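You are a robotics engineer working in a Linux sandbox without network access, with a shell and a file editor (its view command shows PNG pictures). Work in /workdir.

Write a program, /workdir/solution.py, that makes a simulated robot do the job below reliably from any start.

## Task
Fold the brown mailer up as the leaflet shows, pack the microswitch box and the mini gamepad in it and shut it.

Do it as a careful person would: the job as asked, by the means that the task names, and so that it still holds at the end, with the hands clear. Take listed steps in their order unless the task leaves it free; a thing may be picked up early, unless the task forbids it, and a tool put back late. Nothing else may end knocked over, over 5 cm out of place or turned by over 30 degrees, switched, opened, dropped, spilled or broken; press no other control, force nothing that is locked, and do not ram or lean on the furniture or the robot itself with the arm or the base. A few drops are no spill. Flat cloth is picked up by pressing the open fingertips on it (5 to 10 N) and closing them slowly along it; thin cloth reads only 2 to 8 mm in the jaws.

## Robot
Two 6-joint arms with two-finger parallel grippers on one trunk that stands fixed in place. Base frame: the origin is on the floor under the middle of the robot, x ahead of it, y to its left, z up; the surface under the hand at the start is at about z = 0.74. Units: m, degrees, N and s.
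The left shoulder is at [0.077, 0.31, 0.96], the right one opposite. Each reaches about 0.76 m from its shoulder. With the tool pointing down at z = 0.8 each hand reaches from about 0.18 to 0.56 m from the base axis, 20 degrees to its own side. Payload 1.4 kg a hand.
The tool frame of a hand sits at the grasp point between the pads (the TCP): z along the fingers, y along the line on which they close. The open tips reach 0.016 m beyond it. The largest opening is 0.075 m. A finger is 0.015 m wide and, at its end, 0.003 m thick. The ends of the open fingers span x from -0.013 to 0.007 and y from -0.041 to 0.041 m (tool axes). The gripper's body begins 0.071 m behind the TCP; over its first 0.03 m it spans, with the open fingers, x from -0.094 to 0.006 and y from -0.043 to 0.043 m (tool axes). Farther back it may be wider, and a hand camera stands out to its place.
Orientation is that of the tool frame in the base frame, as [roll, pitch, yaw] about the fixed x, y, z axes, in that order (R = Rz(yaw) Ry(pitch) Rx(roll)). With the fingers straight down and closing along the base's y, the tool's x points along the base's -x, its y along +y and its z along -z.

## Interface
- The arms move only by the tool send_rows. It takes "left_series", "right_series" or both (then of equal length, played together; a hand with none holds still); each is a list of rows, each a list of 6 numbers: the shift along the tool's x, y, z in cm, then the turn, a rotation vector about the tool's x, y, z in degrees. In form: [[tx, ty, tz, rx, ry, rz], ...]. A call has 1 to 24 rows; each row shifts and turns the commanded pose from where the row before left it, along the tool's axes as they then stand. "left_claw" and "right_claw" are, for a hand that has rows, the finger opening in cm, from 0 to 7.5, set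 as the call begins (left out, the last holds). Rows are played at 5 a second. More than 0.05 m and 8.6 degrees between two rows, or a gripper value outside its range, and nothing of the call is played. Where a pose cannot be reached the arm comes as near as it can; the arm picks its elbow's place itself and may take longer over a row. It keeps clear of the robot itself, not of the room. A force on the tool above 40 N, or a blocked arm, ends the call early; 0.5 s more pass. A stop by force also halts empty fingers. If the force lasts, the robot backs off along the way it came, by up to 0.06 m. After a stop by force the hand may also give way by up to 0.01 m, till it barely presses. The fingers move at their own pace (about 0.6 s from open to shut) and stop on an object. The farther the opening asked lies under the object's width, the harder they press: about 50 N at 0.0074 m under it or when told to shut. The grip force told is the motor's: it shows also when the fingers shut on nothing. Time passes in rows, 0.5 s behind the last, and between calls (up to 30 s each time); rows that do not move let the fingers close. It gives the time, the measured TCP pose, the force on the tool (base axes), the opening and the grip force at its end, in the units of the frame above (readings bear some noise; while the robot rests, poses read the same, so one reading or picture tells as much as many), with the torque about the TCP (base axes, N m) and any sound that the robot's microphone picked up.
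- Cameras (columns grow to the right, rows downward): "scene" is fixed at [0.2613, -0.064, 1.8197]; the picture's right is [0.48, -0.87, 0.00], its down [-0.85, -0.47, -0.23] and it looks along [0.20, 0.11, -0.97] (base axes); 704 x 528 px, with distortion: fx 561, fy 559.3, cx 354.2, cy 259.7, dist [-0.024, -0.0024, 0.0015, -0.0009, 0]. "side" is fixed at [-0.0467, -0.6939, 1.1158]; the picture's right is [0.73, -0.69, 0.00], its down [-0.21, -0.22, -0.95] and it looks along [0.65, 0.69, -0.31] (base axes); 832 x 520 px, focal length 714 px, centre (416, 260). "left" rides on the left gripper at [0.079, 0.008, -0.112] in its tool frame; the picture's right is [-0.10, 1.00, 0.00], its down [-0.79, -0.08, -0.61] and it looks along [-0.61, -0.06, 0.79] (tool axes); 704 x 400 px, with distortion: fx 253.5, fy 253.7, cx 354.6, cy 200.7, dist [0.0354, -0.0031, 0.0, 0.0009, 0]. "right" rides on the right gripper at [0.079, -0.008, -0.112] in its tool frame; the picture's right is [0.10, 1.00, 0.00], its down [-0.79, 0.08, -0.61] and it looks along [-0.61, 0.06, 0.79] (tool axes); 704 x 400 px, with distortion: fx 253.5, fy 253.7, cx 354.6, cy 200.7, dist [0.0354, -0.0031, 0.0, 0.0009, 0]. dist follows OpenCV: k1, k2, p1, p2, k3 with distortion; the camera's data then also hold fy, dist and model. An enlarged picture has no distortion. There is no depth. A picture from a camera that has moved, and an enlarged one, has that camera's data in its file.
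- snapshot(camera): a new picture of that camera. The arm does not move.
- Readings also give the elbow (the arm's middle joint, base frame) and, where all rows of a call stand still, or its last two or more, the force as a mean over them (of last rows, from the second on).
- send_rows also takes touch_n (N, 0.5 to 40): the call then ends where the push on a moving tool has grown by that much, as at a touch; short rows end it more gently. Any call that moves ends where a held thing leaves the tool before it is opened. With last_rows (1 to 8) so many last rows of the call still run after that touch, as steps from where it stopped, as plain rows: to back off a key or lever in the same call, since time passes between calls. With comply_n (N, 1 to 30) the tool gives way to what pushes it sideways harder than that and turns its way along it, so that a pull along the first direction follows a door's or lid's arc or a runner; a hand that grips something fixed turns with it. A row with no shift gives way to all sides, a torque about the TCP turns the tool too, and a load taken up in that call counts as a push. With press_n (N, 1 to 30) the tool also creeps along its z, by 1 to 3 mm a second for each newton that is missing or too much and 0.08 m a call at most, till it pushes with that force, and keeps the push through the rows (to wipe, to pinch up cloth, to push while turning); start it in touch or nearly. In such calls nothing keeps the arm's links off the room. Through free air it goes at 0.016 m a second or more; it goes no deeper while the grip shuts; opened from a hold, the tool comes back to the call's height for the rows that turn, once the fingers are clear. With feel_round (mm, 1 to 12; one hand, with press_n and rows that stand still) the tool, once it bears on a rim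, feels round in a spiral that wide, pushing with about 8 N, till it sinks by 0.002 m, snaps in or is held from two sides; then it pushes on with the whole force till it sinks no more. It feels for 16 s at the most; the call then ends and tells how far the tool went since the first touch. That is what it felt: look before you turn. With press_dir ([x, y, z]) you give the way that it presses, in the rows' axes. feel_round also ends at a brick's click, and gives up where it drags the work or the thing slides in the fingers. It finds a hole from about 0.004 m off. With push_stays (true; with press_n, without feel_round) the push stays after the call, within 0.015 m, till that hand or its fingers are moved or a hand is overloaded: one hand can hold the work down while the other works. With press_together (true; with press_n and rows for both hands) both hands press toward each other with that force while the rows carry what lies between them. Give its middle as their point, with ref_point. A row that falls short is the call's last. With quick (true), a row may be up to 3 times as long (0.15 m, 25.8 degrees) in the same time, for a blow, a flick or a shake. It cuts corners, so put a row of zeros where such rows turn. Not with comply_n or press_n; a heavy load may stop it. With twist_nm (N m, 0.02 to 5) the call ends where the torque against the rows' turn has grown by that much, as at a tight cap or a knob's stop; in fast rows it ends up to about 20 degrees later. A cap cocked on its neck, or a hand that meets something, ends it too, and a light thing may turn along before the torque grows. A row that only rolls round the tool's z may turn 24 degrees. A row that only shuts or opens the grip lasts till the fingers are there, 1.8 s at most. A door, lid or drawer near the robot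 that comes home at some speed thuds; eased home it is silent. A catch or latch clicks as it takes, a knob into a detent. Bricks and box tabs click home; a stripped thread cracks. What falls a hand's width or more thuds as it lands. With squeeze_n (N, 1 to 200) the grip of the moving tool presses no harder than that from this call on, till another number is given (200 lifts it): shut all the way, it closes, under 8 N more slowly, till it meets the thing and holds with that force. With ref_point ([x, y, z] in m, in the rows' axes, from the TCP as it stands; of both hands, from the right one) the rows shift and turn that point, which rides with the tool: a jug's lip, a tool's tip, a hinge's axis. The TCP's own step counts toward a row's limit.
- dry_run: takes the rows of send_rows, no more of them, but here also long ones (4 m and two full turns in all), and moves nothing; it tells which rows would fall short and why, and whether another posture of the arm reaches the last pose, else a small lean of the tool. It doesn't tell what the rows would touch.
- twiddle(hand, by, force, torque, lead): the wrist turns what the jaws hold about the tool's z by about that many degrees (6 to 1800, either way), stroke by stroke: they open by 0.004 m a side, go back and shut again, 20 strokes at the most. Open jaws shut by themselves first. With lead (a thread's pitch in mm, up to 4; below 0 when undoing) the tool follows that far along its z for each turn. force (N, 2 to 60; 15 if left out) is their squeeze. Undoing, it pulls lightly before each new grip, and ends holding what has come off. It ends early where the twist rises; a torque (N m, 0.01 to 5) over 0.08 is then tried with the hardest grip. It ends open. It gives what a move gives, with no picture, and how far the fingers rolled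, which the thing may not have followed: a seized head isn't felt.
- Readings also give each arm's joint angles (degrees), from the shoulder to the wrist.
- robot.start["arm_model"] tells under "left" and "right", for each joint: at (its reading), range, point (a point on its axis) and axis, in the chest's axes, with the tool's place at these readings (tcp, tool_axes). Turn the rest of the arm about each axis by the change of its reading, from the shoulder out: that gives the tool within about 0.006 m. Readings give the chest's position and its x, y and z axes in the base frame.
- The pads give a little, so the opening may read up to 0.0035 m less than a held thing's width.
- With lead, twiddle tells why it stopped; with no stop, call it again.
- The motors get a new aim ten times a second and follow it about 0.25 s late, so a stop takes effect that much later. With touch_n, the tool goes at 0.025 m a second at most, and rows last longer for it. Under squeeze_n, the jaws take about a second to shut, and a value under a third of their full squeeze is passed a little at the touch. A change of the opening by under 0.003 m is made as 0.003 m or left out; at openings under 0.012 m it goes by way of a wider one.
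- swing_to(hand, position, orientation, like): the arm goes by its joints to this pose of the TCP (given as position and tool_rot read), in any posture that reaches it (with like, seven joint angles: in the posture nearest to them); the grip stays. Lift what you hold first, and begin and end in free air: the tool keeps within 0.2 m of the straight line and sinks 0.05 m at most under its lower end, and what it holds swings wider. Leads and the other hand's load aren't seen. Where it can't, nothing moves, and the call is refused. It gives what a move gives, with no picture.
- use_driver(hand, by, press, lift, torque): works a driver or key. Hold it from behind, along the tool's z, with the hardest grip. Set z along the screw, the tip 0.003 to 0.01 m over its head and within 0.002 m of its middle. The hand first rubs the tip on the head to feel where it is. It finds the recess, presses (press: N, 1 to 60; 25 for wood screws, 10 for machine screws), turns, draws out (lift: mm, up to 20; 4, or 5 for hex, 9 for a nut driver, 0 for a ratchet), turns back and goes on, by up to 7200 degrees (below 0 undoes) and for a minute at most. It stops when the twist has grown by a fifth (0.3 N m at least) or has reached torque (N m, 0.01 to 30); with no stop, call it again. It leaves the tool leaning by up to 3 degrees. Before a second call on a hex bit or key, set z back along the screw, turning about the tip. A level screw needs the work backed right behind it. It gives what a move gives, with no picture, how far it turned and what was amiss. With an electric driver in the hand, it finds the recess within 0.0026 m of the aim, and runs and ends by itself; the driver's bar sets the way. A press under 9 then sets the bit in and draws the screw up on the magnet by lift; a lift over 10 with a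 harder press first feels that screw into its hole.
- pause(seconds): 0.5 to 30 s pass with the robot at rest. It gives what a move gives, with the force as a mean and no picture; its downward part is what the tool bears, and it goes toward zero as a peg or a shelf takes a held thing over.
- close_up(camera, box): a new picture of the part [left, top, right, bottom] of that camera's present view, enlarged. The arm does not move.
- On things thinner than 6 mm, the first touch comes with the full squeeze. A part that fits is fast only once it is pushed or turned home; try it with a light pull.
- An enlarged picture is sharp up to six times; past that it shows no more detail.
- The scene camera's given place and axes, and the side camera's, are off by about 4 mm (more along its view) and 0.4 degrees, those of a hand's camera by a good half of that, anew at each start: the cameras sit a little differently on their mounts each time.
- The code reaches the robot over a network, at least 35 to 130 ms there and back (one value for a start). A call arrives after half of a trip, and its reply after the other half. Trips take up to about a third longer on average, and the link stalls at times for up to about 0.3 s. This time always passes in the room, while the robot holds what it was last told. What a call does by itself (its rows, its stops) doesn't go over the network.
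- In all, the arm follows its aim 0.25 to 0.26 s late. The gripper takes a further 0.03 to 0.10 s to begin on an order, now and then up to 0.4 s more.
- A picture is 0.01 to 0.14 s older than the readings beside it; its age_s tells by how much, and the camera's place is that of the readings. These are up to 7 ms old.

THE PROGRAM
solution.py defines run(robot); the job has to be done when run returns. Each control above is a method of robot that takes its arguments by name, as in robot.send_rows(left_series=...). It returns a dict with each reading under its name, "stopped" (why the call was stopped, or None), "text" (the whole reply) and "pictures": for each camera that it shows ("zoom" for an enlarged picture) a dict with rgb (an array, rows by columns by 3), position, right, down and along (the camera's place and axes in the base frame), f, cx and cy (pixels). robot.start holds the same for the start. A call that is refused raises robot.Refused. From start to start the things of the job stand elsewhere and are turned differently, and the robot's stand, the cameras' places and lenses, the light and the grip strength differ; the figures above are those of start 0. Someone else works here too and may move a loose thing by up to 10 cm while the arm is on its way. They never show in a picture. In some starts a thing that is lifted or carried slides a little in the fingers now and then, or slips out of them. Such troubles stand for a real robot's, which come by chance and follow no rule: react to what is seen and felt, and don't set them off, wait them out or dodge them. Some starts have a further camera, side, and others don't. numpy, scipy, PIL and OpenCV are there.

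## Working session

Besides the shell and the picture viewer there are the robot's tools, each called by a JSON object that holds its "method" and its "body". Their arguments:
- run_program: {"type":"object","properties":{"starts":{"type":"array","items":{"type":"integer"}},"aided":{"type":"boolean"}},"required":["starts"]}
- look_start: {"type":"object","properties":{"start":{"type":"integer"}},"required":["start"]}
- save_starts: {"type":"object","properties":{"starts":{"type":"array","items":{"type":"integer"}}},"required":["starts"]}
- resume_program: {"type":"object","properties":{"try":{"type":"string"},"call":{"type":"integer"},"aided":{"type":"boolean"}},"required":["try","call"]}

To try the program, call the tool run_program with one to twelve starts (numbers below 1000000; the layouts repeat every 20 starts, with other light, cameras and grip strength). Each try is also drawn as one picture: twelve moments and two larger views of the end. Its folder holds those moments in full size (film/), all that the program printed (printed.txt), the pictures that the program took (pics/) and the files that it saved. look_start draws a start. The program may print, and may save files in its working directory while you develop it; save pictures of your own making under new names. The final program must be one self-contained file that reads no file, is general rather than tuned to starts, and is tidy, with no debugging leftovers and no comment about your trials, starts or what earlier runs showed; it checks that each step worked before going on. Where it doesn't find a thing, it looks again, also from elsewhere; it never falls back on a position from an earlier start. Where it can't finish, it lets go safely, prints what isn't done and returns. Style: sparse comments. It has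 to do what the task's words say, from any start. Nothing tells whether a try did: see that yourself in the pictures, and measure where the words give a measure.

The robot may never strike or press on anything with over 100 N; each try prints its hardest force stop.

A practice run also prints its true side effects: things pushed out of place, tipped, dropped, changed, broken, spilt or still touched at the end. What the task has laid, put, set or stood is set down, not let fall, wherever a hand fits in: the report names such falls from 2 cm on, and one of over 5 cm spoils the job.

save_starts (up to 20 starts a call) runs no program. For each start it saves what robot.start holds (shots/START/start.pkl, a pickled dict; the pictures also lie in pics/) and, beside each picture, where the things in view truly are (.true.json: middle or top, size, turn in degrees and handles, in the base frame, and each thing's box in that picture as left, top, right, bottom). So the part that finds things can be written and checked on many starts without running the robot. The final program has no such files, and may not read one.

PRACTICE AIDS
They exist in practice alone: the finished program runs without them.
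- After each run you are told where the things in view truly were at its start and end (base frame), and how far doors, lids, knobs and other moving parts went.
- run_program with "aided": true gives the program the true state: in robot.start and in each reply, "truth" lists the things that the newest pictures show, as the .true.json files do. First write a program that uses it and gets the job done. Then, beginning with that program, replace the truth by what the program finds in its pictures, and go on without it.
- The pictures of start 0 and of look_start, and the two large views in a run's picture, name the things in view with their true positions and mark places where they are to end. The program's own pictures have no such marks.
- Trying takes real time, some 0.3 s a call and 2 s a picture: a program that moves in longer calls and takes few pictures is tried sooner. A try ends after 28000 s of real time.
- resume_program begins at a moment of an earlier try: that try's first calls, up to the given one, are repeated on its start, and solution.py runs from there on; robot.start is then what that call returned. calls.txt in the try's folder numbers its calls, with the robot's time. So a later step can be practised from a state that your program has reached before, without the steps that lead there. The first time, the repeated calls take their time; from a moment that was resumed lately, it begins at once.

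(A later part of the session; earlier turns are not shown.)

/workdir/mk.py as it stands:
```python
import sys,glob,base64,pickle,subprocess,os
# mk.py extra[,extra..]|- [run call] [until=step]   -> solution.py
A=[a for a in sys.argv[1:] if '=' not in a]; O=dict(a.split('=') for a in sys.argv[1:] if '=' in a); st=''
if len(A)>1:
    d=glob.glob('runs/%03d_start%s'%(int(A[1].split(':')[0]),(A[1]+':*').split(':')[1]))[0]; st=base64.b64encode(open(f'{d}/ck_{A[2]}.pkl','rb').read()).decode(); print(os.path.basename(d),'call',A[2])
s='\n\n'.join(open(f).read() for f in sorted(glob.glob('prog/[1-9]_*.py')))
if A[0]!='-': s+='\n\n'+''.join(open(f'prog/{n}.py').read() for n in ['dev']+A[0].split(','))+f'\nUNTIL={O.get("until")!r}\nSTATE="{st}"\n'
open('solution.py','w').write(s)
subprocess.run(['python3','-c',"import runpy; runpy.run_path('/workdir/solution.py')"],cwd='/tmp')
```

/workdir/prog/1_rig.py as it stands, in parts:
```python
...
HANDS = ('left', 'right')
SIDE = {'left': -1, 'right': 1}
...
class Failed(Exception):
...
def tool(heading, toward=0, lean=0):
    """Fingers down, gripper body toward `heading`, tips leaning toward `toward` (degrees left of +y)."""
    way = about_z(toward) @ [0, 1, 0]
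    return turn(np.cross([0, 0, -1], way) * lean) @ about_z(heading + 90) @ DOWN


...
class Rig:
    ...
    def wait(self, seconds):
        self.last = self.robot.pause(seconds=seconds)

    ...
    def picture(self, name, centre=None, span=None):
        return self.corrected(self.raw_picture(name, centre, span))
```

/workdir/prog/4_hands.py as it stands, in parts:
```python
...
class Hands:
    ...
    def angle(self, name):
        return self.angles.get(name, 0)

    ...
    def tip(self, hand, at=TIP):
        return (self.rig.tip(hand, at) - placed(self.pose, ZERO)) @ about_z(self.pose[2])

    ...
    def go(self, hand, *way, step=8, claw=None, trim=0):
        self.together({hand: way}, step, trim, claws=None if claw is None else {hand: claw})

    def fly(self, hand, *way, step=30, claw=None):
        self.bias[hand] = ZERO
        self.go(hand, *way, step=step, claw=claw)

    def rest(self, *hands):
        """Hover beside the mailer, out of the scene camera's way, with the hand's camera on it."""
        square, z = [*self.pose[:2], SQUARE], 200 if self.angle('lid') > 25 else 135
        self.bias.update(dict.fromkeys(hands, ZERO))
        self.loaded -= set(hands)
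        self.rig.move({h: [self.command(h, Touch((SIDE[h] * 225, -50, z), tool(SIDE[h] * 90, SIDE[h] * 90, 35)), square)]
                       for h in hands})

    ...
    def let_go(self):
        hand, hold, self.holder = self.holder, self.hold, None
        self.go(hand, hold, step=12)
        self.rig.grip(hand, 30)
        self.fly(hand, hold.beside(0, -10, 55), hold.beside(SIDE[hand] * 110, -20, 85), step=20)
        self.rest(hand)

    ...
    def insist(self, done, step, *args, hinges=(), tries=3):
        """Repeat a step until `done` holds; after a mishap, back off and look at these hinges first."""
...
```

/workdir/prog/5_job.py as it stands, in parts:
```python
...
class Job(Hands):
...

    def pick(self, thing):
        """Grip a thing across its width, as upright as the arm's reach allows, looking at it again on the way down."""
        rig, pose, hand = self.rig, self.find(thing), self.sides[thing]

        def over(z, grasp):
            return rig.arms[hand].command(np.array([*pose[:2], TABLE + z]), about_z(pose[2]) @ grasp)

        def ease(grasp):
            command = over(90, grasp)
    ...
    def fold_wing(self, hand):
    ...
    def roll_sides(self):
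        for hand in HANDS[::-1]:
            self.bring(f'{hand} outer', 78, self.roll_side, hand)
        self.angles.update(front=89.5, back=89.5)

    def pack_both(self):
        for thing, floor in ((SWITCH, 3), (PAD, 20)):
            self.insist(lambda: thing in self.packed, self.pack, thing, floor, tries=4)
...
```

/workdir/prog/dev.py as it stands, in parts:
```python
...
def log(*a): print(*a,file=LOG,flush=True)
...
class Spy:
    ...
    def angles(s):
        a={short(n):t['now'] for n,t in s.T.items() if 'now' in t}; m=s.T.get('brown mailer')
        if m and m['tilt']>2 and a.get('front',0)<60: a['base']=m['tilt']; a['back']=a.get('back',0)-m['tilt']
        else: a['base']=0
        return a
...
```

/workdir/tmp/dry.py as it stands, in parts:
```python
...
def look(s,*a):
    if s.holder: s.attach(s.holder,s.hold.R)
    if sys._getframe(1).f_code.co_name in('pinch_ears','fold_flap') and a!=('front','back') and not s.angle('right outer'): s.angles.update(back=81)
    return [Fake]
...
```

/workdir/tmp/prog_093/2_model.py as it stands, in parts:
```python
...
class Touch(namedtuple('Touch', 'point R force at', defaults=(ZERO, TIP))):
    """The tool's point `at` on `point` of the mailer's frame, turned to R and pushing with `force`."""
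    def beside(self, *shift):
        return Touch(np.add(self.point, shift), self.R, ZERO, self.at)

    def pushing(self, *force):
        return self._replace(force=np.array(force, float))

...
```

```bash
cd /workdir && awk '/crease_back t/{exit} {print}' runs/094_start91/log.txt | cut -c1-170 | grep -v '   tips' | head -64; echo; grep -B3 -A3 'left the tool' runs/094_start84/log.txt runs/094_start92/log.txt | cut -d- -f2- | cut -c1-170; grep -h '   pick' runs/094*/log.txt | awk '{gsub(/[][]/,""); if ($4^2+$5^2>64) print}'
```

```text
calib 10 11 [ 321.6   62.  -122.5] [0.9 0.5 1.8 1.6 2.  1.1 2.3 1.3 1.  1.3]
shift [-2.2 -1.2 -0. ]
  see 22 prepare (322 62 -123) q0.30 e(0 0 0) 
   pick 110 0.75 [0. 0. 0.]
   pick 45 0.62 [0. 0. 0.]
== 44 put_aside t45  |324 63 -122
== 45 put_aside t45 
== 45 PREPARE t45 
edge 188.0 
   slip [ 0.5 -4.2  2.4] [ 5.9  3.5 -0.6]
  see 63 drag (329 41 -113) q0.22 e(1 0 0) 
   slip [ 4.7 -5.   2.5] [12.5 23.1 -0.5]
  see 69 drag (330 41 -113) q0.32 e(1 1 0) 
   slip [-0.2 -5.9  2.2] [ 5.2  3.1 -1.2]
  see 78 drag (339 20 -103) q0.23 e(1 1 0) 
   slip [ 3.2 -6.6  2.5] [13.4 20.9 -0.3]
  see 84 drag (338 20 -103) q0.32 e(1 1 0) 
   slip [-0.5 -3.5  2.6] [ 3.9  1.6 -1.2]
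  see 91 drag (348 4 -94) q0.23 e(1 0 0) 
   slip [ 3.5 -5.6  2.9] [12.  11.8 -0.8]
  see 96 drag (351 0 -91) q0.24 e(0 0 0) 
   slip [ 4.2 -6.6  2.8] [13.1 16.9 -0.9]
  see 102 drag (351 0 -91) q0.32 e(0 0 0) 
== 103 drag*3 t101  |353 1 -91
  tip_base r(36 -118 70)e(-2 1 0)F(-8 2 0)w30 
  press l(-18 100 12)e(-2 -2 -4)F(1 1 -3)w0 
  press l(-18 100 4)e(0 1 -6)F(2 7 -10)w0 
  press l(-18 99 10)e(0 -2 -2)F(3 -2 -16)w0 
  lift_edge r(36 -118 10)e(1 0 -1)F(0 0 -2)w30 
  lift_edge r(36 -118 0)e(-1 2 -1)F(-1 0 -4)w30 
  lift_edge r(36 -108 1)e(0 2 0)F(-2 8 -3)w30 
   >> right hand out of reach, approached as far as the arm can: row 16 (row 16: the arm would meet the other arm; short by 0.005 m and 0.0 degrees)
MISHAP an arm was stopped on its way [('counted', 1825), ('tip_base', 1092), ('lift_edge', 1076)]
  back_off r(33 -53 137)e(-2 0 4)F(-6 2 2)w42 base=6 |358 -4 -89
  back_off r(83 -53 162)e(2 -2 1)F(4 -1 0)w42 
  back_off l(-46 99 46)e(-1 -2 2)F(-1 -4 2)w12 
  back_off l(-96 99 71)e(-1 -2 2)F(0 -2 4)w12 
  see 130 insist (354 -5 -88) base=6 q0.31 e(1 1 0) base/6
  tip_base r(36 -118 70)e(-1 1 -1)F(-7 3 0)w30 
  press l(-18 100 12)e(0 -2 -4)F(0 0 -2)w0 
  press l(-18 100 4)e(2 1 -7)F(1 0 -10)w0 
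  press l(-20 99 11)e(0 -2 -2)F(2 0 -17)w0 
  tip_base r(38 -117 60)e(0 0 1)F(6 -3 3)w0 
  tip_base r(38 -118 17)e(0 0 -1)F(-1 0 -4)w0 
  tip_base r(38 10 156)e(-2 -5 2)F(-3 9 1)w0 base=76 front=4
  tip_base r(38 -121 93)e(0 -1 0)F(1 -2 -2)w0 base=32 front=1
  tip_base l(-170 59 141)e(-1 -1 1)F(-1 7 2)w0 
  see 156 tip_base (355 -6 -88) base=32 q0.31 e(1 1 0) base/32
== 156 tip_base*2 t169 
   slip [-3.8 -3.8  4.7] [ 2.6 -4.2 -1.8]
  see 164 drag (348 -2 -86) base=29 q0.16 e(1 1 0) base/29
   slip [-10.7 -16.1   5.1] [-6.  -7.8 -1. ]
  see 171 drag (341 0 -84) base=25 q0.17 e(1 0 0) base/25
   slip [-11.7 -19.    4.3] [-7.7 -8.4 -1. ]
  see 177 drag (341 0 -84) base=25 q0.31 e(2 0 0) base/25
== 177 drag t193 base=25 |341 1 -84
  crease_back l(-150 170 130)e(0 3 -1)F(2 11 1)w0 
  press l(-40 243 12)e(-1 -7 -11)F(1 7 -2)w0 
  press l(-40 243 4)e(2 1 -7)F(-2 -4 -7)w0 
  press l(-42 242 11)e(0 0 -1)F(1 -1 -12)w0 
  crease_back r(65 -118 102)e(-3 2 1)F(-5 2 -1)w0 
  crease_back r(45 23 160)e(-2 -4 2)F(-1 5 0)w0 back=-6 base=80 front=3 lid=6
  crease_back r(45 110 65)e(1 -18 -12)F(1 -3 -3)w0 back=-4 base=139 lid=4
  crease_back r(45 122 53)e(-1 -19 -15)F(0 5 -6)w0 back=-12 base=150 front=-3 lid=12 RBE=-3

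  shut r(0 -41 78)e(-2 1 2)F(-2 5 -3)w41 l(0 56 46)e(0 -1 0)F(0 -4 -1)w0 lid=65
  shut r(0 -44 73)e(-2 -2 -2)F(0 2 -4)w41 l(0 56 46)e(0 -2 0)F(-5 -12 3)w0 
  shut r(0 -46 70)e(-1 -4 -2)F(-3 4 -6)w41 l(0 56 46)e(-1 -1 0)F(-1 -8 1)w0 lid=68
runs/094_start84/log.txt:   >> stopped in row 7 (right hand): the held thing left the tool; the commanded pose is now the measured one
  shut r(0 -24 62)e(-4 2 1)F(0 0 -13)w41 l(0 62 46)e(-1 0 -3)F(1 3 0)w0 front=89 lid=92 tuck=88 |399 1 -84
  shut r(140 -34 152)e(2 -1 1)F(-1 0 1)w41 
  clear_backstop l(-140 66 91)e(2 1 4)F(0 -1 1)w0 
-
   packed? right 0.00 408 -558
   pick 110 0.76 [-2.  4.  3.]
   pick 45 0.74 [-2.   0.   1.5]
runs/094_start92/log.txt:   >> stopped in row 3 (left hand): the held thing left the tool; the commanded pose is now the measured one
MISHAP the mini gamepad is not in the hand [('counted', 1825), ('pack', 1453), ('check_grip', 1378)]
  back_off r(204 -157 175)e(1 -1 3)F(2 0 1)w47 
  back_off r(254 -157 200)e(1 -1 0)F(4 2 2)w47 
```

View /workdir/runs/094_start96/film.png

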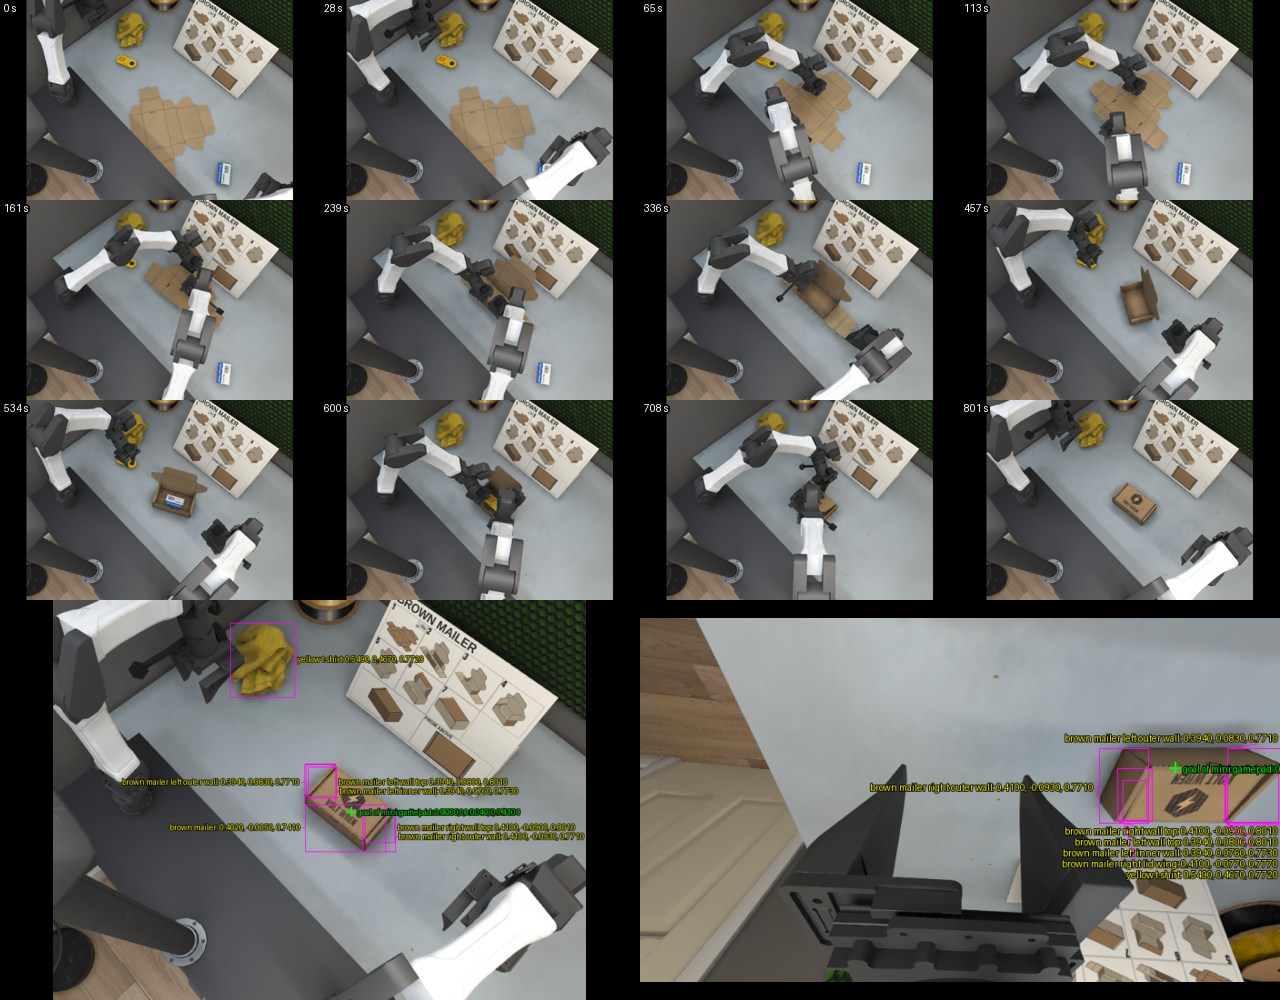

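```bash
cd /workdir && for s in 73 80; do grep -E '^  seat|click|see .* seat' runs/094_start$s/log.txt | cut -c1-140; echo; done; for d in runs/094* runs/093*; do grep -cE '^  seat' $d/log.txt; done | tr '\n' ' '
```

```text
  seat r(75 -7 30)e(1 5 3)F(3 -2 0)w30 RI=57
  seat r(85 -7 30)e(0 5 3)F(2 0 -3)w9 RI=110 RT=70
  seat r(85 -12 27)e(2 -2 -3)F(1 -1 -15)w9 
  seat r(83 -10 30)e(-1 1 0)F(-5 2 -15)w9 RI=107 RT=73
  seat r(83 -11 29)e(1 1 0)F(-12 6 -17)w11 RI=104 RT=77
  seat r(83 -11 29)e(1 1 -1)F(-18 8 -20)w12 RI=102 RT=79
   >> heard: click
  seat r(82 -12 30)e(2 1 -1)F(-14 6 -20)w13 LFE=90 RI=100
  seat r(85 -7 30)e(2 6 3)F(6 -3 0)w9 RI=104 RT=76
  seat r(85 -7 30)e(-3 3 3)F(1 0 0)w30 
  seat r(180 -19 108)e(-1 -1 1)F(4 -7 2)w30 
  see 255 seat (411 4 -90) back=89 RO=90 q0.25 e(0 -1 0) back/89 RO/90
  seat l(-75 -7 30)e(0 5 2)F(-1 1 -3)w30 
  seat l(-85 -7 30)e(0 3 1)F(-2 1 -4)w9 LI=111 LT=69
  seat l(-85 -10 29)e(-2 -2 -1)F(-3 -2 -13)w9 
  seat l(-83 -8 30)e(-2 2 1)F(5 4 -15)w9 LI=108 LT=72
  seat l(-81 -10 29)e(2 1 0)F(15 6 -16)w11 LI=104 LT=77
  seat l(-83 -10 29)e(-1 0 0)F(15 5 -17)w13 LI=101 LT=79
   >> heard: click
  seat l(-82 -10 29)e(0 1 0)F(18 6 -19)w14  |410 -11 -91
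  seat l(-85 -7 30)e(1 4 2)F(-2 1 -1)w9 LI=104 LT=76
  seat l(-85 -7 30)e(1 4 3)F(-1 0 0)w30 
  seat l(-180 -19 108)e(-2 1 2)F(-3 -3 0)w30 
  see 295 seat (410 -10 -91) LO=91 back=90 q0.16 e(0 1 0) LO/90 back/89

  seat r(75 -7 30)e(-1 3 2)F(1 0 0)w29 RI=62
  seat r(85 -7 30)e(-1 1 2)F(2 0 -2)w9 RI=109 RT=71
   >> heard: click
  seat r(86 -8 28)e(1 -3 -1)F(3 -3 -11)w10 RI=100 RT=81
  seat r(85 -5 29)e(0 2 1)F(-3 3 -13)w10 
  seat r(85 -7 28)e(1 0 0)F(-8 5 -15)w12 
  seat r(85 -7 28)e(1 0 0)F(-8 5 -16)w13 RI=97 RT=84
  seat r(85 -7 30)e(-1 2 5)F(2 0 1)w9 
  seat r(85 -7 30)e(-2 0 4)F(0 -1 2)w30 
  seat r(180 -19 108)e(-1 -3 2)F(2 -2 0)w30 
  see 236 seat (416 2 -87) back=85 RO=90 q0.30 e(0 0 0) back/85 RO/90
  seat l(-75 -7 30)e(1 7 3)F(0 0 -4)w30 LI=56
  seat l(-85 -7 30)e(2 4 2)F(-2 0 -2)w10 LI=107 LT=73
  seat l(-87 -11 28)e(-4 -1 -1)F(-3 -3 -13)w10 LI=102 LT=78
   >> heard: click
  seat l(-83 -10 30)e(1 2 1)F(6 1 -14)w10 LI=100 LT=80
  seat l(-84 -11 29)e(-1 -1 -1)F(7 -1 -15)w12 
  seat l(-84 -11 30)e(0 0 0)F(11 3 -17)w13 LI=97 LT=83
  seat l(-85 -7 30)e(3 4 3)F(1 1 0)w10 
  seat l(-85 -7 30)e(1 3 3)F(-2 1 0)w30 
  seat l(-180 -19 108)e(0 0 3)F(-3 -3 1)w30 
  see 275 seat (419 -17 -89) LO=89 back=90 q0.29 e(1 1 0) LO/90 back/89

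20 18 18 18 18 18 18 18 18 18 19 18 18 18 18 18 18 18 18 18 
```

```bash
cd /workdir && grep '^==' runs/094_start73/log.txt | tr '\n' ';'; cat > prog/x.py <<'E'
def exp(job):
    hand='left'; s=SIDE[hand]
    def said(tag):
        a=job.rig.robot.angles(); log('##',tag,'top %.1f inner %.1f outer %.1f'%(a['left top'],a['left inner'],a['left outer']))
    top=Touch((s*82,-10,63),tool(s*90,0,8))
    job.rig.picture('scene'); said('start')
    job.fly(hand,top.beside(s*90,-10,60),top.beside(0,0,30),claw=0)
    job.go(hand,top.beside(0,0,6),trim=.8)
    for f,w in ((10,0),(18,0),(25,0),(30,0),(28,10),(28,25)):
        job.go(hand,top.pushing(0,0,-3),step=5); job.go(hand,top.pushing(0,0,-f),step=5); job.rig.picture('scene'); said(f'push {f}')
        if w: job.rig.wait(w); job.rig.picture('scene'); said('waited')
        job.go(hand,top.beside(0,0,6)); job.rig.picture('scene'); said('free')
    job.rig.wait(20); job.rig.picture('scene'); said('later')
def steps(job): job.k=0; return [('exp',lambda:exp(job))]
E
python3 mk.py aided,x 94:73 295
```

```text
== 28 put_aside t17  |323 -58 -99;== 47 put_aside t44 ;== 47 PREPARE t44 ;== 71 drag t65  |336 -2 -90;== 116 tip_base*2 t138 ;== 132 crease_back t182 ;== 140 stand_walls t195 ;== 145 RAISE_WALLS t202 ;== 156 fold_back_ear t223 ;== 167 fold_front_ear t237 ;== 177 hold_front t251 ;== 188 fold_back_ear t272 ;== 199 fold_front_ear t286 ;== 199 FOLD_EARS t286 ;== 225 pinch_ears t331 ;== 255 roll_side t377 ;== 265 hold_front t394 ;== 295 roll_side t440 ;== 295 ROLL_SIDES t440 ;== 335 pack t499 ;== 341 hold_front t509 ;== 381 pack t559 ;== 381 PACK_BOTH t559 ;== 387 hold_front t570 ;== 405 fold_wing t605 ;== 415 hold_front t619 ;== 428 fold_wing t648 ;== 428 FOLD_WINGS t648 ;== 449 lower_lid t677 ;== 513 tuck_in t779 ;== 514 CLOSE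 t783 ;094_start73 call 295
```

{"method": "resume_program", "body": {"try": "094_start73", "call": 295, "aided": true}}

```text
start 73: the program ran to its end; ended at 548 s after 39 calls; force stops 0; side effects: mailer front is still touched; mailer left roll is still touched; picture: runs/095_start73/film.png
truly, at the start (base frame, m): brown mailer middle [0.323, -0.058, 0.741], turned -99.0 degrees; microswitch box middle [0.333, -0.394, 0.748], turned 117.0 degrees; brown mailer inside top [0.327, -0.058, 0.743], turned -99.0 degrees; mini gamepad middle [0.415, 0.263, 0.748], turned -42.0 degrees; brown mailer left wall top middle [0.347, 0.091, 0.741], turned to -0.0 degrees (shut 90.0, open 0.0); brown mailer left outer wall middle [0.342, 0.059, 0.741], turned to -0.0 degrees (shut 90.0, open 0.0); brown mailer left inner wall middle [0.352, 0.123, 0.741], turned to -0.0 degrees (shut 90.0, open 0.0); brown mailer left front ear middle [0.262, 0.061, 0.741], turned to -0.0 degrees (shut 90.0, open 0.0); brown mailer right inner wall middle [0.294, -0.238, 0.741], turned to -0.0 degrees (shut 90.0, open 0.0); brown mailer right wall top middle [0.299, -0.206, 0.741], turned to -0.0 degrees (shut 90.0, open 0.0); brown mailer left back ear middle [0.419, 0.036, 0.741], turned to 0.0 degrees (shut 90.0, open 0.0); brown mailer right outer wall middle [0.304, -0.174, 0.741], turned to -0.0 degrees (shut 90.0, open 0.0); brown mailer right back ear middle [0.384, -0.176, 0.741], turned to 0.0 degrees (shut 90.0, open 0.0); brown mailer front wall middle [0.243, -0.045, 0.741], turned to 0.0 degrees (shut 90.0, open 0.0); brown mailer right front ear middle [0.227, -0.151, 0.741], turned to -0.0 degrees (shut 90.0, open 0.0); brown mailer back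 wall middle [0.403, -0.071, 0.741], turned to -0.0 degrees (shut 90.0, open 0.0)
truly, at the end (base frame, m): brown mailer middle [0.411, -0.012, 0.741], turned -91.0 degrees; microswitch box middle [0.333, -0.394, 0.748], turned 117.0 degrees; brown mailer inside top [0.415, -0.012, 0.743], turned -91.0 degrees; mini gamepad middle [0.371, 0.33, 0.748], turned -42.0 degrees; brown mailer left wall top middle [0.413, 0.073, 0.8], turned to 93.9 degrees (shut 90.0, open 0.0); brown mailer right front ear middle [0.381, -0.096, 0.769], turned to 89.5 degrees (shut 90.0, open 0.0); brown mailer left outer wall middle [0.413, 0.077, 0.771], turned to 89.5 degrees (shut 90.0, open 0.0); brown mailer left inner wall middle [0.413, 0.069, 0.771], turned to 85.4 degrees (shut 90.0, open 0.0); brown mailer left front ear middle [0.385, 0.074, 0.769], turned to 89.5 degrees (shut 90.0, open 0.0); brown mailer front wall middle [0.36, -0.011, 0.771], turned to 91.1 degrees (shut 90.0, open 0.0); brown mailer right inner wall middle [0.409, -0.093, 0.773], turned to 102.4 degrees (shut 90.0, open 0.0); brown mailer left back ear middle [0.442, 0.072, 0.77], turned to 89.4 degrees (shut 90.0, open 0.0); brown mailer right wall top middle [0.409, -0.097, 0.801], turned to 76.7 degrees (shut 90.0, open 0.0); brown mailer right outer wall middle [0.409, -0.1, 0.771], turned to 89.7 degrees (shut 90.0, open 0.0); brown mailer left lid wing middle [0.466, 0.085, 0.851], turned to -0.1 degrees (shut 90.0, open 0.0); brown mailer right back ear middle [0.438, -0.098, 0.77], turned to 89.5 degrees (shut 90.0, open 0.0)
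truly, parts that move: brown mailer left wall top turns from 90 (shut) to 0 (open) degrees: -0 at the start, -0 to 99.5 on the way, 93.9 at the end; brown mailer left outer wall turns from 90 (shut) to 0 (open) degrees: -0 at the start, -0.7 to 90.5 on the way, 89.5 at the end; brown mailer left inner wall turns from 90 (shut) to 0 (open) degrees: -0 at the start, -0 to 111 on the way, 85.4 at the end; brown mailer left front ear turns from 90 (shut) to 0 (open) degrees: -0 at the start, -0 to 170.9 on the way, 89.5 at the end; brown mailer right inner wall turns from 90 (shut) to 0 (open) degrees: -0 at the start, -0 to 109.7 on the way, 102.4 at the end; brown mailer right wall top turns from 90 (shut) to 0 (open) degrees: -0 at the start, -0 to 98.9 on the way, 76.7 at the end; brown mailer left back ear turns from 90 (shut) to 0 (open) degrees: 0 at the start, -0.1 to 172 on the way, 89.4 at the end; brown mailer right outer wall turns from 90 (shut) to 0 (open) degrees: -0 at the start, -0.6 to 90.5 on the way, 89.7 at the end
```

```bash
cd /workdir && cut -c1-130 runs/095_start73/log.txt
```

```text
## start top 76.2 inner 102.9 outer 89.7
  exp l(-82 -10 93)e(-1 2 1)F(7 8 0)w0 back=89 front=90 LBE=90 LFE=90 LI=103 LO=90 LT=76 RBE=90 RFE=90 RI=103 RO=90 RT=77 |411 -11
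  exp l(-82 -10 69)e(-2 1 -17)F(0 -2 -9)w0 
  exp l(-82 -10 63)e(-7 1 -18)F(3 1 -17)w0 
  exp l(-82 -10 63)e(-10 4 -13)F(8 2 -22)w0 
## push 10 top 76.2 inner 102.9 outer 89.7
  exp l(-82 -10 69)e(-6 1 -10)F(5 3 -11)w0 
## free top 76.2 inner 102.9 outer 89.7
  exp l(-82 -10 63)e(-6 1 -15)F(8 6 -15)w0 
  exp l(-82 -10 63)e(-13 7 -3)F(11 3 -26)w0 
## push 18 top 76.2 inner 102.9 outer 89.7
  exp l(-82 -10 69)e(-6 1 -10)F(6 5 -8)w0 
## free top 76.2 inner 102.9 outer 89.7
  exp l(-82 -10 63)e(-6 1 -15)F(8 7 -15)w0 
  exp l(-82 -10 63)e(-6 12 4)F(10 -1 -32)w0 LI=92 LT=87
## push 25 top 87.3 inner 92.0 outer 89.4
  exp l(-82 -10 69)e(4 -2 6)F(-2 -5 -3)w0 LI=90 LT=89
## free top 88.8 inner 90.5 outer 89.5
  exp l(-82 -10 63)e(3 -1 0)F(3 3 -9)w0 
  exp l(-82 -10 63)e(6 0 5)F(2 0 -34)w0 LI=87 LT=93
## push 30 top 92.8 inner 86.5 outer 89.5
  exp l(-82 -10 69)e(4 -2 6)F(5 2 -1)w0 
## free top 92.9 inner 86.4 outer 89.5
  exp l(-82 -10 63)e(4 -2 1)F(1 -1 -9)w0 
  exp l(-82 -10 63)e(7 0 5)F(4 3 -32)w0 
## push 28 top 93.2 inner 86.1 outer 89.5
## waited top 93.4 inner 85.9 outer 89.5
  exp l(-82 -10 69)e(5 -2 7)F(7 8 -3)w0 
## free top 93.4 inner 85.8 outer 89.5
  exp l(-82 -10 63)e(5 -1 0)F(2 1 -8)w0 
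  exp l(-82 -10 63)e(8 0 4)F(0 -2 -32)w0 
## push 28 top 93.5 inner 85.8 outer 89.5
## waited top 94.0 inner 85.3 outer 89.5
  exp l(-82 -10 69)e(5 -1 6)F(5 5 -2)w0 LI=85
## free top 94.0 inner 85.3 outer 89.5
## later top 93.9 inner 85.4 outer 89.5
== 334 EXP t548 
edge 184.0 103.0
end back=89 front=91 LBE=89 LFE=90 LI=85 LO=90 LT=94 RBE=90 RFE=90 RI=102 RO=90 RT=77 |411 -12 -91
```

```bash
cd /workdir && python3 - <<'E'
def sub(f,a,b,n=1):
    s=open(f).read(); assert s.count(a)>=1,(f,a); assert n==0 or s.count(a)==n,(f,a,s.count(a)); open(f,'w').write(s.replace(a,b))
J='prog/5_job.py'
sub(J,'''    def pick(self, thing):''','''    def press_top(self, hand):
        """Push a rolled wall's top down flat, which drives its tab home."""
        s = SIDE[hand]
        if self.holder:
            self.let_go()
            self.look()
        top = Touch((s * 82, -10, 62), tool(s * 90, 0, 8))
        aside = top.beside(s * 100, -15, 60)
        self.fly(hand, aside, top.beside(0, 0, 35), claw=0)
        self.go(hand, top.beside(0, 0, 10), trim=.8)
        self.go(hand, top.pushing(0, 0, -5), step=4)
        if abs(self.tip(hand)[2] - 63) > 7:
            raise Failed(f'the finger missed the {hand} side wall')
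        self.go(hand, *[top.pushing(0, 0, -24)] * 4, step=5)
        self.go(hand, top, top.beside(0, 0, 20), step=10)
        self.fly(hand, aside)
        self.rest(hand)
        self.angles.update({f'{hand} top': 89, f'{hand} inner': 90.5})
        self.look()

    def pick(self, thing):''')
sub(J,'''        self.angles.update(front=89.5, back=89.5)
''','''        self.angles.update(front=89.5, back=89.5)
        for hand in HANDS:
            self.insist(lambda: self.angle(f'{hand} top') > 85, self.press_top, hand)
''')
E
echo "def steps(job): job.k=0; return [('roll',job.roll_sides)]" > prog/x.py; python3 mk.py aided && python3 tmp/dry.py from=roll_sides to=roll_sides audit=1 | grep press_top;  python3 mk.py aided,x 94:73 295
```

```text
094_start73 call 295
```

{"method": "resume_program", "body": {"try": "094_start73", "call": 295, "aided": true}}

```text
start 73: the program ran to its end; ended at 479 s after 27 calls; force stops 0; side effects: none; picture: runs/096_start73/film.png
truly, at the start (base frame, m): brown mailer middle [0.323, -0.058, 0.741], turned -99.0 degrees; microswitch box middle [0.333, -0.394, 0.748], turned 117.0 degrees; brown mailer inside top [0.327, -0.058, 0.743], turned -99.0 degrees; mini gamepad middle [0.415, 0.263, 0.748], turned -42.0 degrees; brown mailer left wall top middle [0.347, 0.091, 0.741], turned to -0.0 degrees (shut 90.0, open 0.0); brown mailer left outer wall middle [0.342, 0.059, 0.741], turned to -0.0 degrees (shut 90.0, open 0.0); brown mailer left inner wall middle [0.352, 0.123, 0.741], turned to -0.0 degrees (shut 90.0, open 0.0); brown mailer left front ear middle [0.262, 0.061, 0.741], turned to -0.0 degrees (shut 90.0, open 0.0); brown mailer right inner wall middle [0.294, -0.238, 0.741],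 turned to -0.0 degrees (shut 90.0, open 0.0); brown mailer right wall top middle [0.299, -0.206, 0.741], turned to -0.0 degrees (shut 90.0, open 0.0); brown mailer left back ear middle [0.419, 0.036, 0.741], turned to 0.0 degrees (shut 90.0, open 0.0); brown mailer right outer wall middle [0.304, -0.174, 0.741], turned to -0.0 degrees (shut 90.0, open 0.0); brown mailer right back ear middle [0.384, -0.176, 0.741], turned to 0.0 degrees (shut 90.0, open 0.0); brown mailer front wall middle [0.243, -0.045, 0.741], turned to 0.0 degrees (shut 90.0, open 0.0); brown mailer right front ear middle [0.227, -0.151, 0.741], turned to -0.0 degrees (shut 90.0, open 0.0); brown mailer back wall middle [0.403, -0.071, 0.741], turned to -0.0 degrees (shut 90.0, open 0.0)
truly, at the end (base frame, m): brown mailer middle [0.411, -0.009, 0.741], turned -92.0 degrees; microswitch box middle [0.333, -0.394, 0.748], turned 117.0 degrees; brown mailer inside top [0.415, -0.009, 0.743], turned -92.0 degrees; mini gamepad middle [0.371, 0.33, 0.748], turned -42.0 degrees; brown mailer right lid wing middle [0.46, -0.109, 0.851], turned to 0.1 degrees (shut 90.0, open 0.0); brown mailer left lid wing middle [0.467, 0.088, 0.851], turned to -0.1 degrees (shut 90.0, open 0.0); brown mailer left wall top middle [0.414, 0.076, 0.8], turned to 93.9 degrees (shut 90.0, open 0.0); brown mailer right wall top middle [0.408, -0.094, 0.8], turned to 91.9 degrees (shut 90.0, open 0.0); brown mailer left front ear middle [0.385, 0.077, 0.769], turned to 89.4 degrees (shut 90.0, open 0.0); brown mailer left outer wall middle [0.414, 0.08, 0.771], turned to 89.5 degrees (shut 90.0, open 0.0); brown mailer right outer wall middle [0.408, -0.097, 0.771], turned to 89.5 degrees (shut 90.0, open 0.0); brown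 mailer left inner wall middle [0.414, 0.073, 0.771], turned to 85.4 degrees (shut 90.0, open 0.0); brown mailer right inner wall middle [0.408, -0.09, 0.772], turned to 87.4 degrees (shut 90.0, open 0.0); brown mailer left back ear middle [0.443, 0.075, 0.77], turned to 89.4 degrees (shut 90.0, open 0.0); brown mailer right back ear middle [0.438, -0.095, 0.77], turned to 89.4 degrees (shut 90.0, open 0.0); brown mailer lid middle [0.463, -0.01, 0.85], turned to -0.0 degrees (shut 90.0, open 0.0)
truly, parts that move: brown mailer left wall top turns from 90 (shut) to 0 (open) degrees: -0 at the start, -0 to 93.9 on the way, 93.9 at the end; brown mailer left outer wall turns from 90 (shut) to 0 (open) degrees: -0 at the start, -0 to 89.7 on the way, 89.5 at the end; brown mailer left inner wall turns from 90 (shut) to 0 (open) degrees: -0 at the start, -0 to 102.9 on the way, 85.4 at the end; brown mailer left front ear turns from 90 (shut) to 0 (open) degrees: -0 at the start, -0 to 89.5 on the way, 89.4 at the end; brown mailer right inner wall turns from 90 (shut) to 0 (open) degrees: -0 at the start, -0 to 102.6 on the way, 87.4 at the end; brown mailer right wall top turns from 90 (shut) to 0 (open) degrees: -0 at the start, -0 to 91.9 on the way, 91.9 at the end; brown mailer left back ear turns from 90 (shut) to 0 (open) degrees: 0 at the start, 0 to 89.5 on the way, 89.4 at the end; brown mailer right outer wall turns from 90 (shut) to 0 (open) degrees: -0 at the start, -0 to 90.4 on the way, 89.5 at the end
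```

```bash
cd /workdir && cut -c1-130 runs/096_start73/log.txt
```

```text
  let_go r(42 -51 35)e(-2 1 1)F(0 2 -1)w3 back=89 front=90 LBE=90 LFE=90 LI=103 LO=90 LT=76 RBE=90 RFE=90 RI=103 RO=90 RT=77 |411 
  let_go r(152 -71 120)e(-1 -3 0)F(2 0 3)w30 
  see 302 press_top (411 -10 -92) q0.34 e(1 0 0) 
  press_top l(-82 -10 97)e(-3 1 0)F(-5 -6 0)w0 
  press_top l(-82 -10 72)e(-2 2 -1)F(0 -1 -2)w0 
  press_top l(-82 -10 62)e(1 4 -1)F(-1 0 -8)w0 LI=94 LT=85
  press_top l(-82 -10 62)e(4 3 0)F(0 1 -26)w0 LI=86 LT=93
  press_top l(-82 -10 82)e(4 0 7)F(-4 -5 1)w0 
  press_top l(-182 -25 122)e(-1 -1 4)F(-1 1 3)w0 
  see 312 press_top (411 -8 -92) q0.34 e(1 0 0) 
== 312 press_top t463 
  press_top r(82 -10 97)e(0 -1 -2)F(-5 7 0)w0 
  press_top r(82 -10 72)e(0 0 -3)F(-4 4 -2)w0 
  press_top r(82 -10 62)e(-2 3 -1)F(2 -2 -8)w0 RI=93 RT=86
  press_top r(82 -10 62)e(-5 3 -1)F(-1 1 -25)w0 RI=88 RT=91
  press_top r(82 -10 82)e(-3 2 8)F(-4 5 1)w0 
  press_top r(182 -25 122)e(1 -2 -1)F(4 -5 1)w0 
  see 322 press_top (411 -8 -92) q0.35 e(1 0 0) 
== 322 press_top t479 
== 322 ROLL t479 
edge 184.0 103.0
end back=90 front=90 LBE=89 LFE=89 LI=85 LO=90 LT=94 RBE=89 RFE=90 RI=87 RO=90 RT=92 |411 -9 -92
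```

```bash
cd /workdir && sed -i 's/top.pushing(0, 0, -24)\] \* 4/top.pushing(0, 0, -13)] * 3/' prog/5_job.py; for d in runs/087* runs/081_start0 runs/094_start8[02]; do echo $d; grep -E '[LR]W=' $d/log.txt | grep -oE '[LR]W[=/][0-9]+|^  see|^end' | tr '\n' ' '; echo; done; grep -n "fold_flap(hand, name, touch, 1[67][0-9], ((70" runs/087*/solution.py runs/081_start0/solution.py | cut -c1-200;  awk '/PACK_BOTH/{f=1} /FOLD_WINGS/{exit} f' runs/094_start80/log.txt | grep fold_flap | cut -c1-120
```

```text
runs/087_start22

runs/087_start24
RW=26 RW=63 RW=122 RW=170 RW=87   see RW=87 RW/87 LW=27 LW=76 LW=127 LW=168 LW=86   see LW=86 LW/86 LW=88 RW=89 RW=87 RW=89 end LW=89 RW=89 
runs/087_start26
RW=27 RW=67 RW=115 RW=164 RW=84   see RW=85 RW/84 LW=27 LW=78 LW=120 LW=163 LW=83   see LW=83 LW/83 LW=88 RW=88 end LW=89 RW=89 
runs/087_start33

runs/081_start0
RW=26 RW=70 RW=127 RW=160 RW=82 LW=27 LW=79 LW=128 LW=163 LW=84 LW=89 RW=88 LW=87 LW=89 LW=87 LW=89 end LW=89 RW=89 
runs/094_start80
RW=23 RW=63 RW=118 RW=164 RW=170 RW=102   see RW=103 RW/102 LW=26 LW=72 LW=136 LW=169 LW=172 LW=103   see LW=106 LW/103 end LW=102 RW=101 
runs/094_start82
RW=27 RW=62 RW=125 RW=167 RW=172 RW=103   see RW=102 RW/103 LW=26 LW=77 LW=130 LW=163 LW=169 LW=101   see LW=102 LW/101 end LW=101 RW=102 
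runs/087_start22/solution.py:1412:        self.fold_flap(hand, name, touch, 178, ((70, -30, 20), (35, 2, 5)), ((30, 0, 10), (60, -50, 10)))
runs/087_start24/solution.py:1412:        self.fold_flap(hand, name, touch, 178, ((70, -30, 20), (35, 2, 5)), ((30, 0, 10), (60, -50, 10)))
runs/087_start26/solution.py:1412:        self.fold_flap(hand, name, touch, 178, ((70, -30, 20), (35, 2, 5)), ((30, 0, 10), (60, -50, 10)))
runs/087_start33/solution.py:1412:        self.fold_flap(hand, name, touch, 178, ((70, -30, 20), (35, 2, 5)), ((30, 0, 10), (60, -50, 10)))
runs/081_start0/solution.py:987:        self.fold_flap(hand, name, touch, 178, ((70, -30, 20), (35, 2, 5)), ((30, 0, 10), (60, -50, 10)))
  fold_flap r(126 64 132)e(-1 -5 -3)F(-2 -3 -2)w0 
  fold_flap r(104 27 122)e(-3 -4 6)F(-2 -1 4)w0 RW=23
  fold_flap r(79 11 119)e(-10 -12 1)F(-2 -4 2)w0 lid=4 RW=63
  fold_flap r(54 26 125)e(-13 -3 -1)F(-5 1 2)w0 lid=0 RW=118
  fold_flap r(44 49 124)e(1 -2 -6)F(-3 4 -1)w0 lid=-6 RW=164
  fold_flap r(44 49 124)e(4 -8 -14)F(1 2 -1)w0 back=88 RW=170
  fold_flap r(93 16 120)e(-2 -2 0)F(1 8 -2)w0 RW=102
  fold_flap r(153 -34 130)e(-1 -6 1)F(1 -1 -4)w0 lid=-2
  see 385 fold_flap (403 -1 -88) RW=103 q0.27 e(1 0 0) RW/102
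  fold_flap l(-126 64 132)e(0 1 -4)F(1 -1 -3)w0 
  fold_flap l(-104 27 122)e(1 -1 7)F(4 -2 0)w0 LW=26
  fold_flap l(-79 11 119)e(7 -9 0)F(2 -8 5)w0 LW=72 lid=4
  fold_flap l(-54 26 125)e(-7 4 -7)F(2 0 -1)w0 LW=136 lid=-4
  fold_flap l(-44 49 124)e(0 -2 -5)F(3 4 -2)w0 LW=169 lid=-6
  fold_flap l(-44 49 124)e(0 -7 -11)F(-2 0 0)w0 LW=172
  fold_flap l(-93 16 120)e(-2 3 -2)F(1 4 -2)w0 LW=103
  fold_flap l(-153 -34 130)e(-5 -5 -3)F(-1 -5 3)w0 lid=-2
  see 408 fold_flap (403 0 -88) LW=106 q0.29 e(1 1 0) LW/103
```

```bash
cd /workdir && cat > prog/x.py <<'E'
def exp(job):
    w=job.rig.wait
    for hand,t in (('right',0),('left',2)):
        job.rig.wait=lambda s:t and w(t)
        job.fold_wing(hand); w(25); job.look(hand+' wing')
def steps(job): job.k=0; return [('exp',lambda:exp(job))]
E
python3 mk.py aided,x 94:73 387
```

```text
094_start73 call 387
```

{"method": "resume_program", "body": {"try": "094_start73", "call": 387, "aided": true}}

```text
start 73: the program ran to its end; ended at 570 s after 0 calls; force stops 0; side effects: mailer front is still touched; picture: runs/097_start73/film.png
truly, at the start (base frame, m): brown mailer middle [0.323, -0.058, 0.741], turned -99.0 degrees; microswitch box middle [0.333, -0.394, 0.748], turned 117.0 degrees; brown mailer inside top [0.327, -0.058, 0.743], turned -99.0 degrees; mini gamepad middle [0.415, 0.263, 0.748], turned -42.0 degrees; brown mailer left wall top middle [0.347, 0.091, 0.741], turned to -0.0 degrees (shut 90.0, open 0.0); brown mailer left outer wall middle [0.342, 0.059, 0.741], turned to -0.0 degrees (shut 90.0, open 0.0); brown mailer left inner wall middle [0.352, 0.123, 0.741], turned to -0.0 degrees (shut 90.0, open 0.0); brown mailer left front ear middle [0.262, 0.061, 0.741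], turned to -0.0 degrees (shut 90.0, open 0.0); brown mailer right inner wall middle [0.294, -0.238, 0.741], turned to -0.0 degrees (shut 90.0, open 0.0); brown mailer right wall top middle [0.299, -0.206, 0.741], turned to -0.0 degrees (shut 90.0, open 0.0); brown mailer left back ear middle [0.419, 0.036, 0.741], turned to 0.0 degrees (shut 90.0, open 0.0); brown mailer right outer wall middle [0.304, -0.174, 0.741], turned to -0.0 degrees (shut 90.0, open 0.0); brown mailer right back ear middle [0.384, -0.176, 0.741], turned to 0.0 degrees (shut 90.0, open 0.0); brown mailer front wall middle [0.243, -0.045, 0.741], turned to 0.0 degrees (shut 90.0, open 0.0); brown mailer right front ear middle [0.227, -0.151, 0.741], turned to -0.0 degrees (shut 90.0, open 0.0); brown mailer back wall middle [0.403, -0.071, 0.741], turned to -0.0 degrees (shut 90.0, open 0.0)
truly, at the end (base frame, m): brown mailer middle [0.414, 0.003, 0.742], turned -62.0 degrees; microswitch box middle [0.42, 0.001, 0.752], turned -62.0 degrees; brown mailer inside top [0.417, 0.005, 0.743], turned -62.0 degrees; mini gamepad middle [0.408, 0.008, 0.769], turned -62.0 degrees; brown mailer front wall middle [0.368, -0.022, 0.771], turned to 89.7 degrees (shut 90.0, open 0.0); brown mailer left inner wall middle [0.375, 0.075, 0.774], turned to 102.6 degrees (shut 90.0, open 0.0); brown mailer left wall top middle [0.373, 0.078, 0.801], turned to 76.5 degrees (shut 90.0, open 0.0); brown mailer left outer wall middle [0.372, 0.081, 0.771], turned to 89.7 degrees (shut 90.0, open 0.0); brown mailer back wall middle [0.459, 0.028, 0.772], turned to 89.5 degrees (shut 90.0, open 0.0); brown mailer left lid wing middle [0.413, 0.115, 0.851], turned to -0.1 degrees (shut 90.0, open 0.0); brown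 mailer lid middle [0.46, 0.028, 0.851], turned to -0.4 degrees (shut 90.0, open 0.0); brown mailer right inner wall middle [0.452, -0.069, 0.774], turned to 102.3 degrees (shut 90.0, open 0.0); brown mailer right wall top middle [0.454, -0.072, 0.802], turned to 76.8 degrees (shut 90.0, open 0.0); brown mailer right outer wall middle [0.456, -0.075, 0.772], turned to 89.7 degrees (shut 90.0, open 0.0); brown mailer right back ear middle [0.48, -0.058, 0.77], turned to 89.5 degrees (shut 90.0, open 0.0); brown mailer tuck flap middle [0.461, 0.029, 0.927], turned to 0.0 degrees (shut 90.0, open 0.0)
truly, parts that move: brown mailer left wall top turns from 90 (shut) to 0 (open) degrees: -0 at the start, -0 to 76.5 on the way, 76.5 at the end; brown mailer left outer wall turns from 90 (shut) to 0 (open) degrees: -0 at the start, -0 to 89.7 on the way, 89.7 at the end; brown mailer left inner wall turns from 90 (shut) to 0 (open) degrees: -0 at the start, -0 to 102.9 on the way, 102.6 at the end; brown mailer left front ear turns from 90 (shut) to 0 (open) degrees: -0 at the start, -0 to -0 on the way, -0 at the end; brown mailer right inner wall turns from 90 (shut) to 0 (open) degrees: -0 at the start, -0 to 102.6 on the way, 102.3 at the end; brown mailer right wall top turns from 90 (shut) to 0 (open) degrees: -0 at the start, -0 to 76.8 on the way, 76.8 at the end; brown mailer left back ear turns from 90 (shut) to 0 (open) degrees: 0 at the start, 0 to 89.5 on the way, 89.5 at the end; brown mailer right outer wall turns from 90 (shut) to 0 (open) degrees: -0 at the start, -0 to 89.7 on the way, 89.7 at the end
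```

```bash
cd /workdir && grep -E '[LR]W' runs/097_start73/log.txt | cut -c1-130
```

```text
(no output)
```

```bash
cd /workdir && cut -c1-300 runs/097_start73/log.txt; cat runs/097_start73/printed.txt | tail -5
```

```text
ERR Failed('the right hand cannot reach its place') [('<lambda>', 1869), ('exp', 1868), ('fold_wing', 1511), ('fold_flap', 1188), ('fly', 858), ('go', 854), ('together', 1818), ('together', 846), ('move', 284)]
end back=90 front=90 LBE=90 LFE=90 LI=103 LO=90 LT=76 RBE=90 RFE=90 RI=102 RO=90 RT=77 |414 3 -62
```

```bash
cd /workdir && sed -i 's/    w=job.rig.wait/    w=job.rig.wait; job.turn_tray(SQUARE)/' prog/x.py && python3 mk.py aided,x 94:73 387
```

```text
094_start73 call 387
```

{"method": "resume_program", "body": {"try": "094_start73", "call": 387, "aided": true}}

```text
start 73: the program ran to its end; ended at 686 s after 48 calls; force stops 0; side effects: mailer front is still touched; picture: runs/098_start73/film.png
truly, at the start (base frame, m): brown mailer middle [0.323, -0.058, 0.741], turned -99.0 degrees; microswitch box middle [0.333, -0.394, 0.748], turned 117.0 degrees; brown mailer inside top [0.327, -0.058, 0.743], turned -99.0 degrees; mini gamepad middle [0.415, 0.263, 0.748], turned -42.0 degrees; brown mailer left wall top middle [0.347, 0.091, 0.741], turned to -0.0 degrees (shut 90.0, open 0.0); brown mailer left outer wall middle [0.342, 0.059, 0.741], turned to -0.0 degrees (shut 90.0, open 0.0); brown mailer left inner wall middle [0.352, 0.123, 0.741], turned to -0.0 degrees (shut 90.0, open 0.0); brown mailer left front ear middle [0.262, 0.061, 0.741], turned to -0.0 degrees (shut 90.0, open 0.0); brown mailer right inner wall middle [0.294, -0.238, 0.741], turned to -0.0 degrees (shut 90.0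, open 0.0); brown mailer right wall top middle [0.299, -0.206, 0.741], turned to -0.0 degrees (shut 90.0, open 0.0); brown mailer left back ear middle [0.419, 0.036, 0.741], turned to 0.0 degrees (shut 90.0, open 0.0); brown mailer right outer wall middle [0.304, -0.174, 0.741], turned to -0.0 degrees (shut 90.0, open 0.0); brown mailer right back ear middle [0.384, -0.176, 0.741], turned to 0.0 degrees (shut 90.0, open 0.0); brown mailer front wall middle [0.243, -0.045, 0.741], turned to 0.0 degrees (shut 90.0, open 0.0); brown mailer right front ear middle [0.227, -0.151, 0.741], turned to -0.0 degrees (shut 90.0, open 0.0); brown mailer back wall middle [0.403, -0.071, 0.741], turned to -0.0 degrees (shut 90.0, open 0.0)
truly, at the end (base frame, m): brown mailer middle [0.398, -0.003, 0.741], turned -89.0 degrees; microswitch box middle [0.403, -0.008, 0.751], turned -90.0 degrees; mini gamepad middle [0.396, 0.003, 0.768], turned -90.0 degrees; brown mailer front wall middle [0.347, -0.004, 0.771], turned to 89.9 degrees (shut 90.0, open 0.0); brown mailer right inner wall middle [0.399, -0.085, 0.773], turned to 101.9 degrees (shut 90.0, open 0.0); brown mailer right wall top middle [0.399, -0.089, 0.801], turned to 77.2 degrees (shut 90.0, open 0.0); brown mailer right outer wall middle [0.399, -0.092, 0.771], turned to 89.7 degrees (shut 90.0, open 0.0); brown mailer right lid wing middle [0.432, -0.081, 0.851], turned to 88.7 degrees (shut 90.0, open 0.0); brown mailer back wall middle [0.45, -0.003, 0.771], turned to 89.4 degrees (shut 90.0, open 0.0); brown mailer lid middle [0.452, -0.003, 0.85], turned to -1.4 degrees (shut 90.0, open 0.0); brown mailer left inner wall middle [0.398, 0.078, 0.773], turned to 102.2 degrees (shut 90.0, open 0.0); brown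 mailer left wall top middle [0.398, 0.082, 0.801], turned to 76.9 degrees (shut 90.0, open 0.0); brown mailer left outer wall middle [0.398, 0.085, 0.771], turned to 89.7 degrees (shut 90.0, open 0.0); brown mailer left back ear middle [0.427, 0.082, 0.77], turned to 89.5 degrees (shut 90.0, open 0.0); brown mailer left lid wing middle [0.43, 0.071, 0.851], turned to 97.9 degrees (shut 90.0, open 0.0); brown mailer tuck flap middle [0.455, -0.003, 0.926], turned to 0.0 degrees (shut 90.0, open 0.0)
truly, parts that move: brown mailer left wall top turns from 90 (shut) to 0 (open) degrees: -0 at the start, -0 to 76.9 on the way, 76.9 at the end; brown mailer left outer wall turns from 90 (shut) to 0 (open) degrees: -0 at the start, -0 to 89.7 on the way, 89.7 at the end; brown mailer left inner wall turns from 90 (shut) to 0 (open) degrees: -0 at the start, -0 to 102.6 on the way, 102.2 at the end; brown mailer left front ear turns from 90 (shut) to 0 (open) degrees: -0 at the start, -0 to -0 on the way, -0 at the end; brown mailer right inner wall turns from 90 (shut) to 0 (open) degrees: -0 at the start, -0 to 102.3 on the way, 101.9 at the end; brown mailer right wall top turns from 90 (shut) to 0 (open) degrees: -0 at the start, -0 to 77.2 on the way, 77.2 at the end; brown mailer left back ear turns from 90 (shut) to 0 (open) degrees: 0 at the start, 0 to 89.5 on the way, 89.5 at the end; brown mailer right outer wall turns from 90 (shut) to 0 (open) degrees: -0 at the start, -0 to 89.7 on the way, 89.7 at the end
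```

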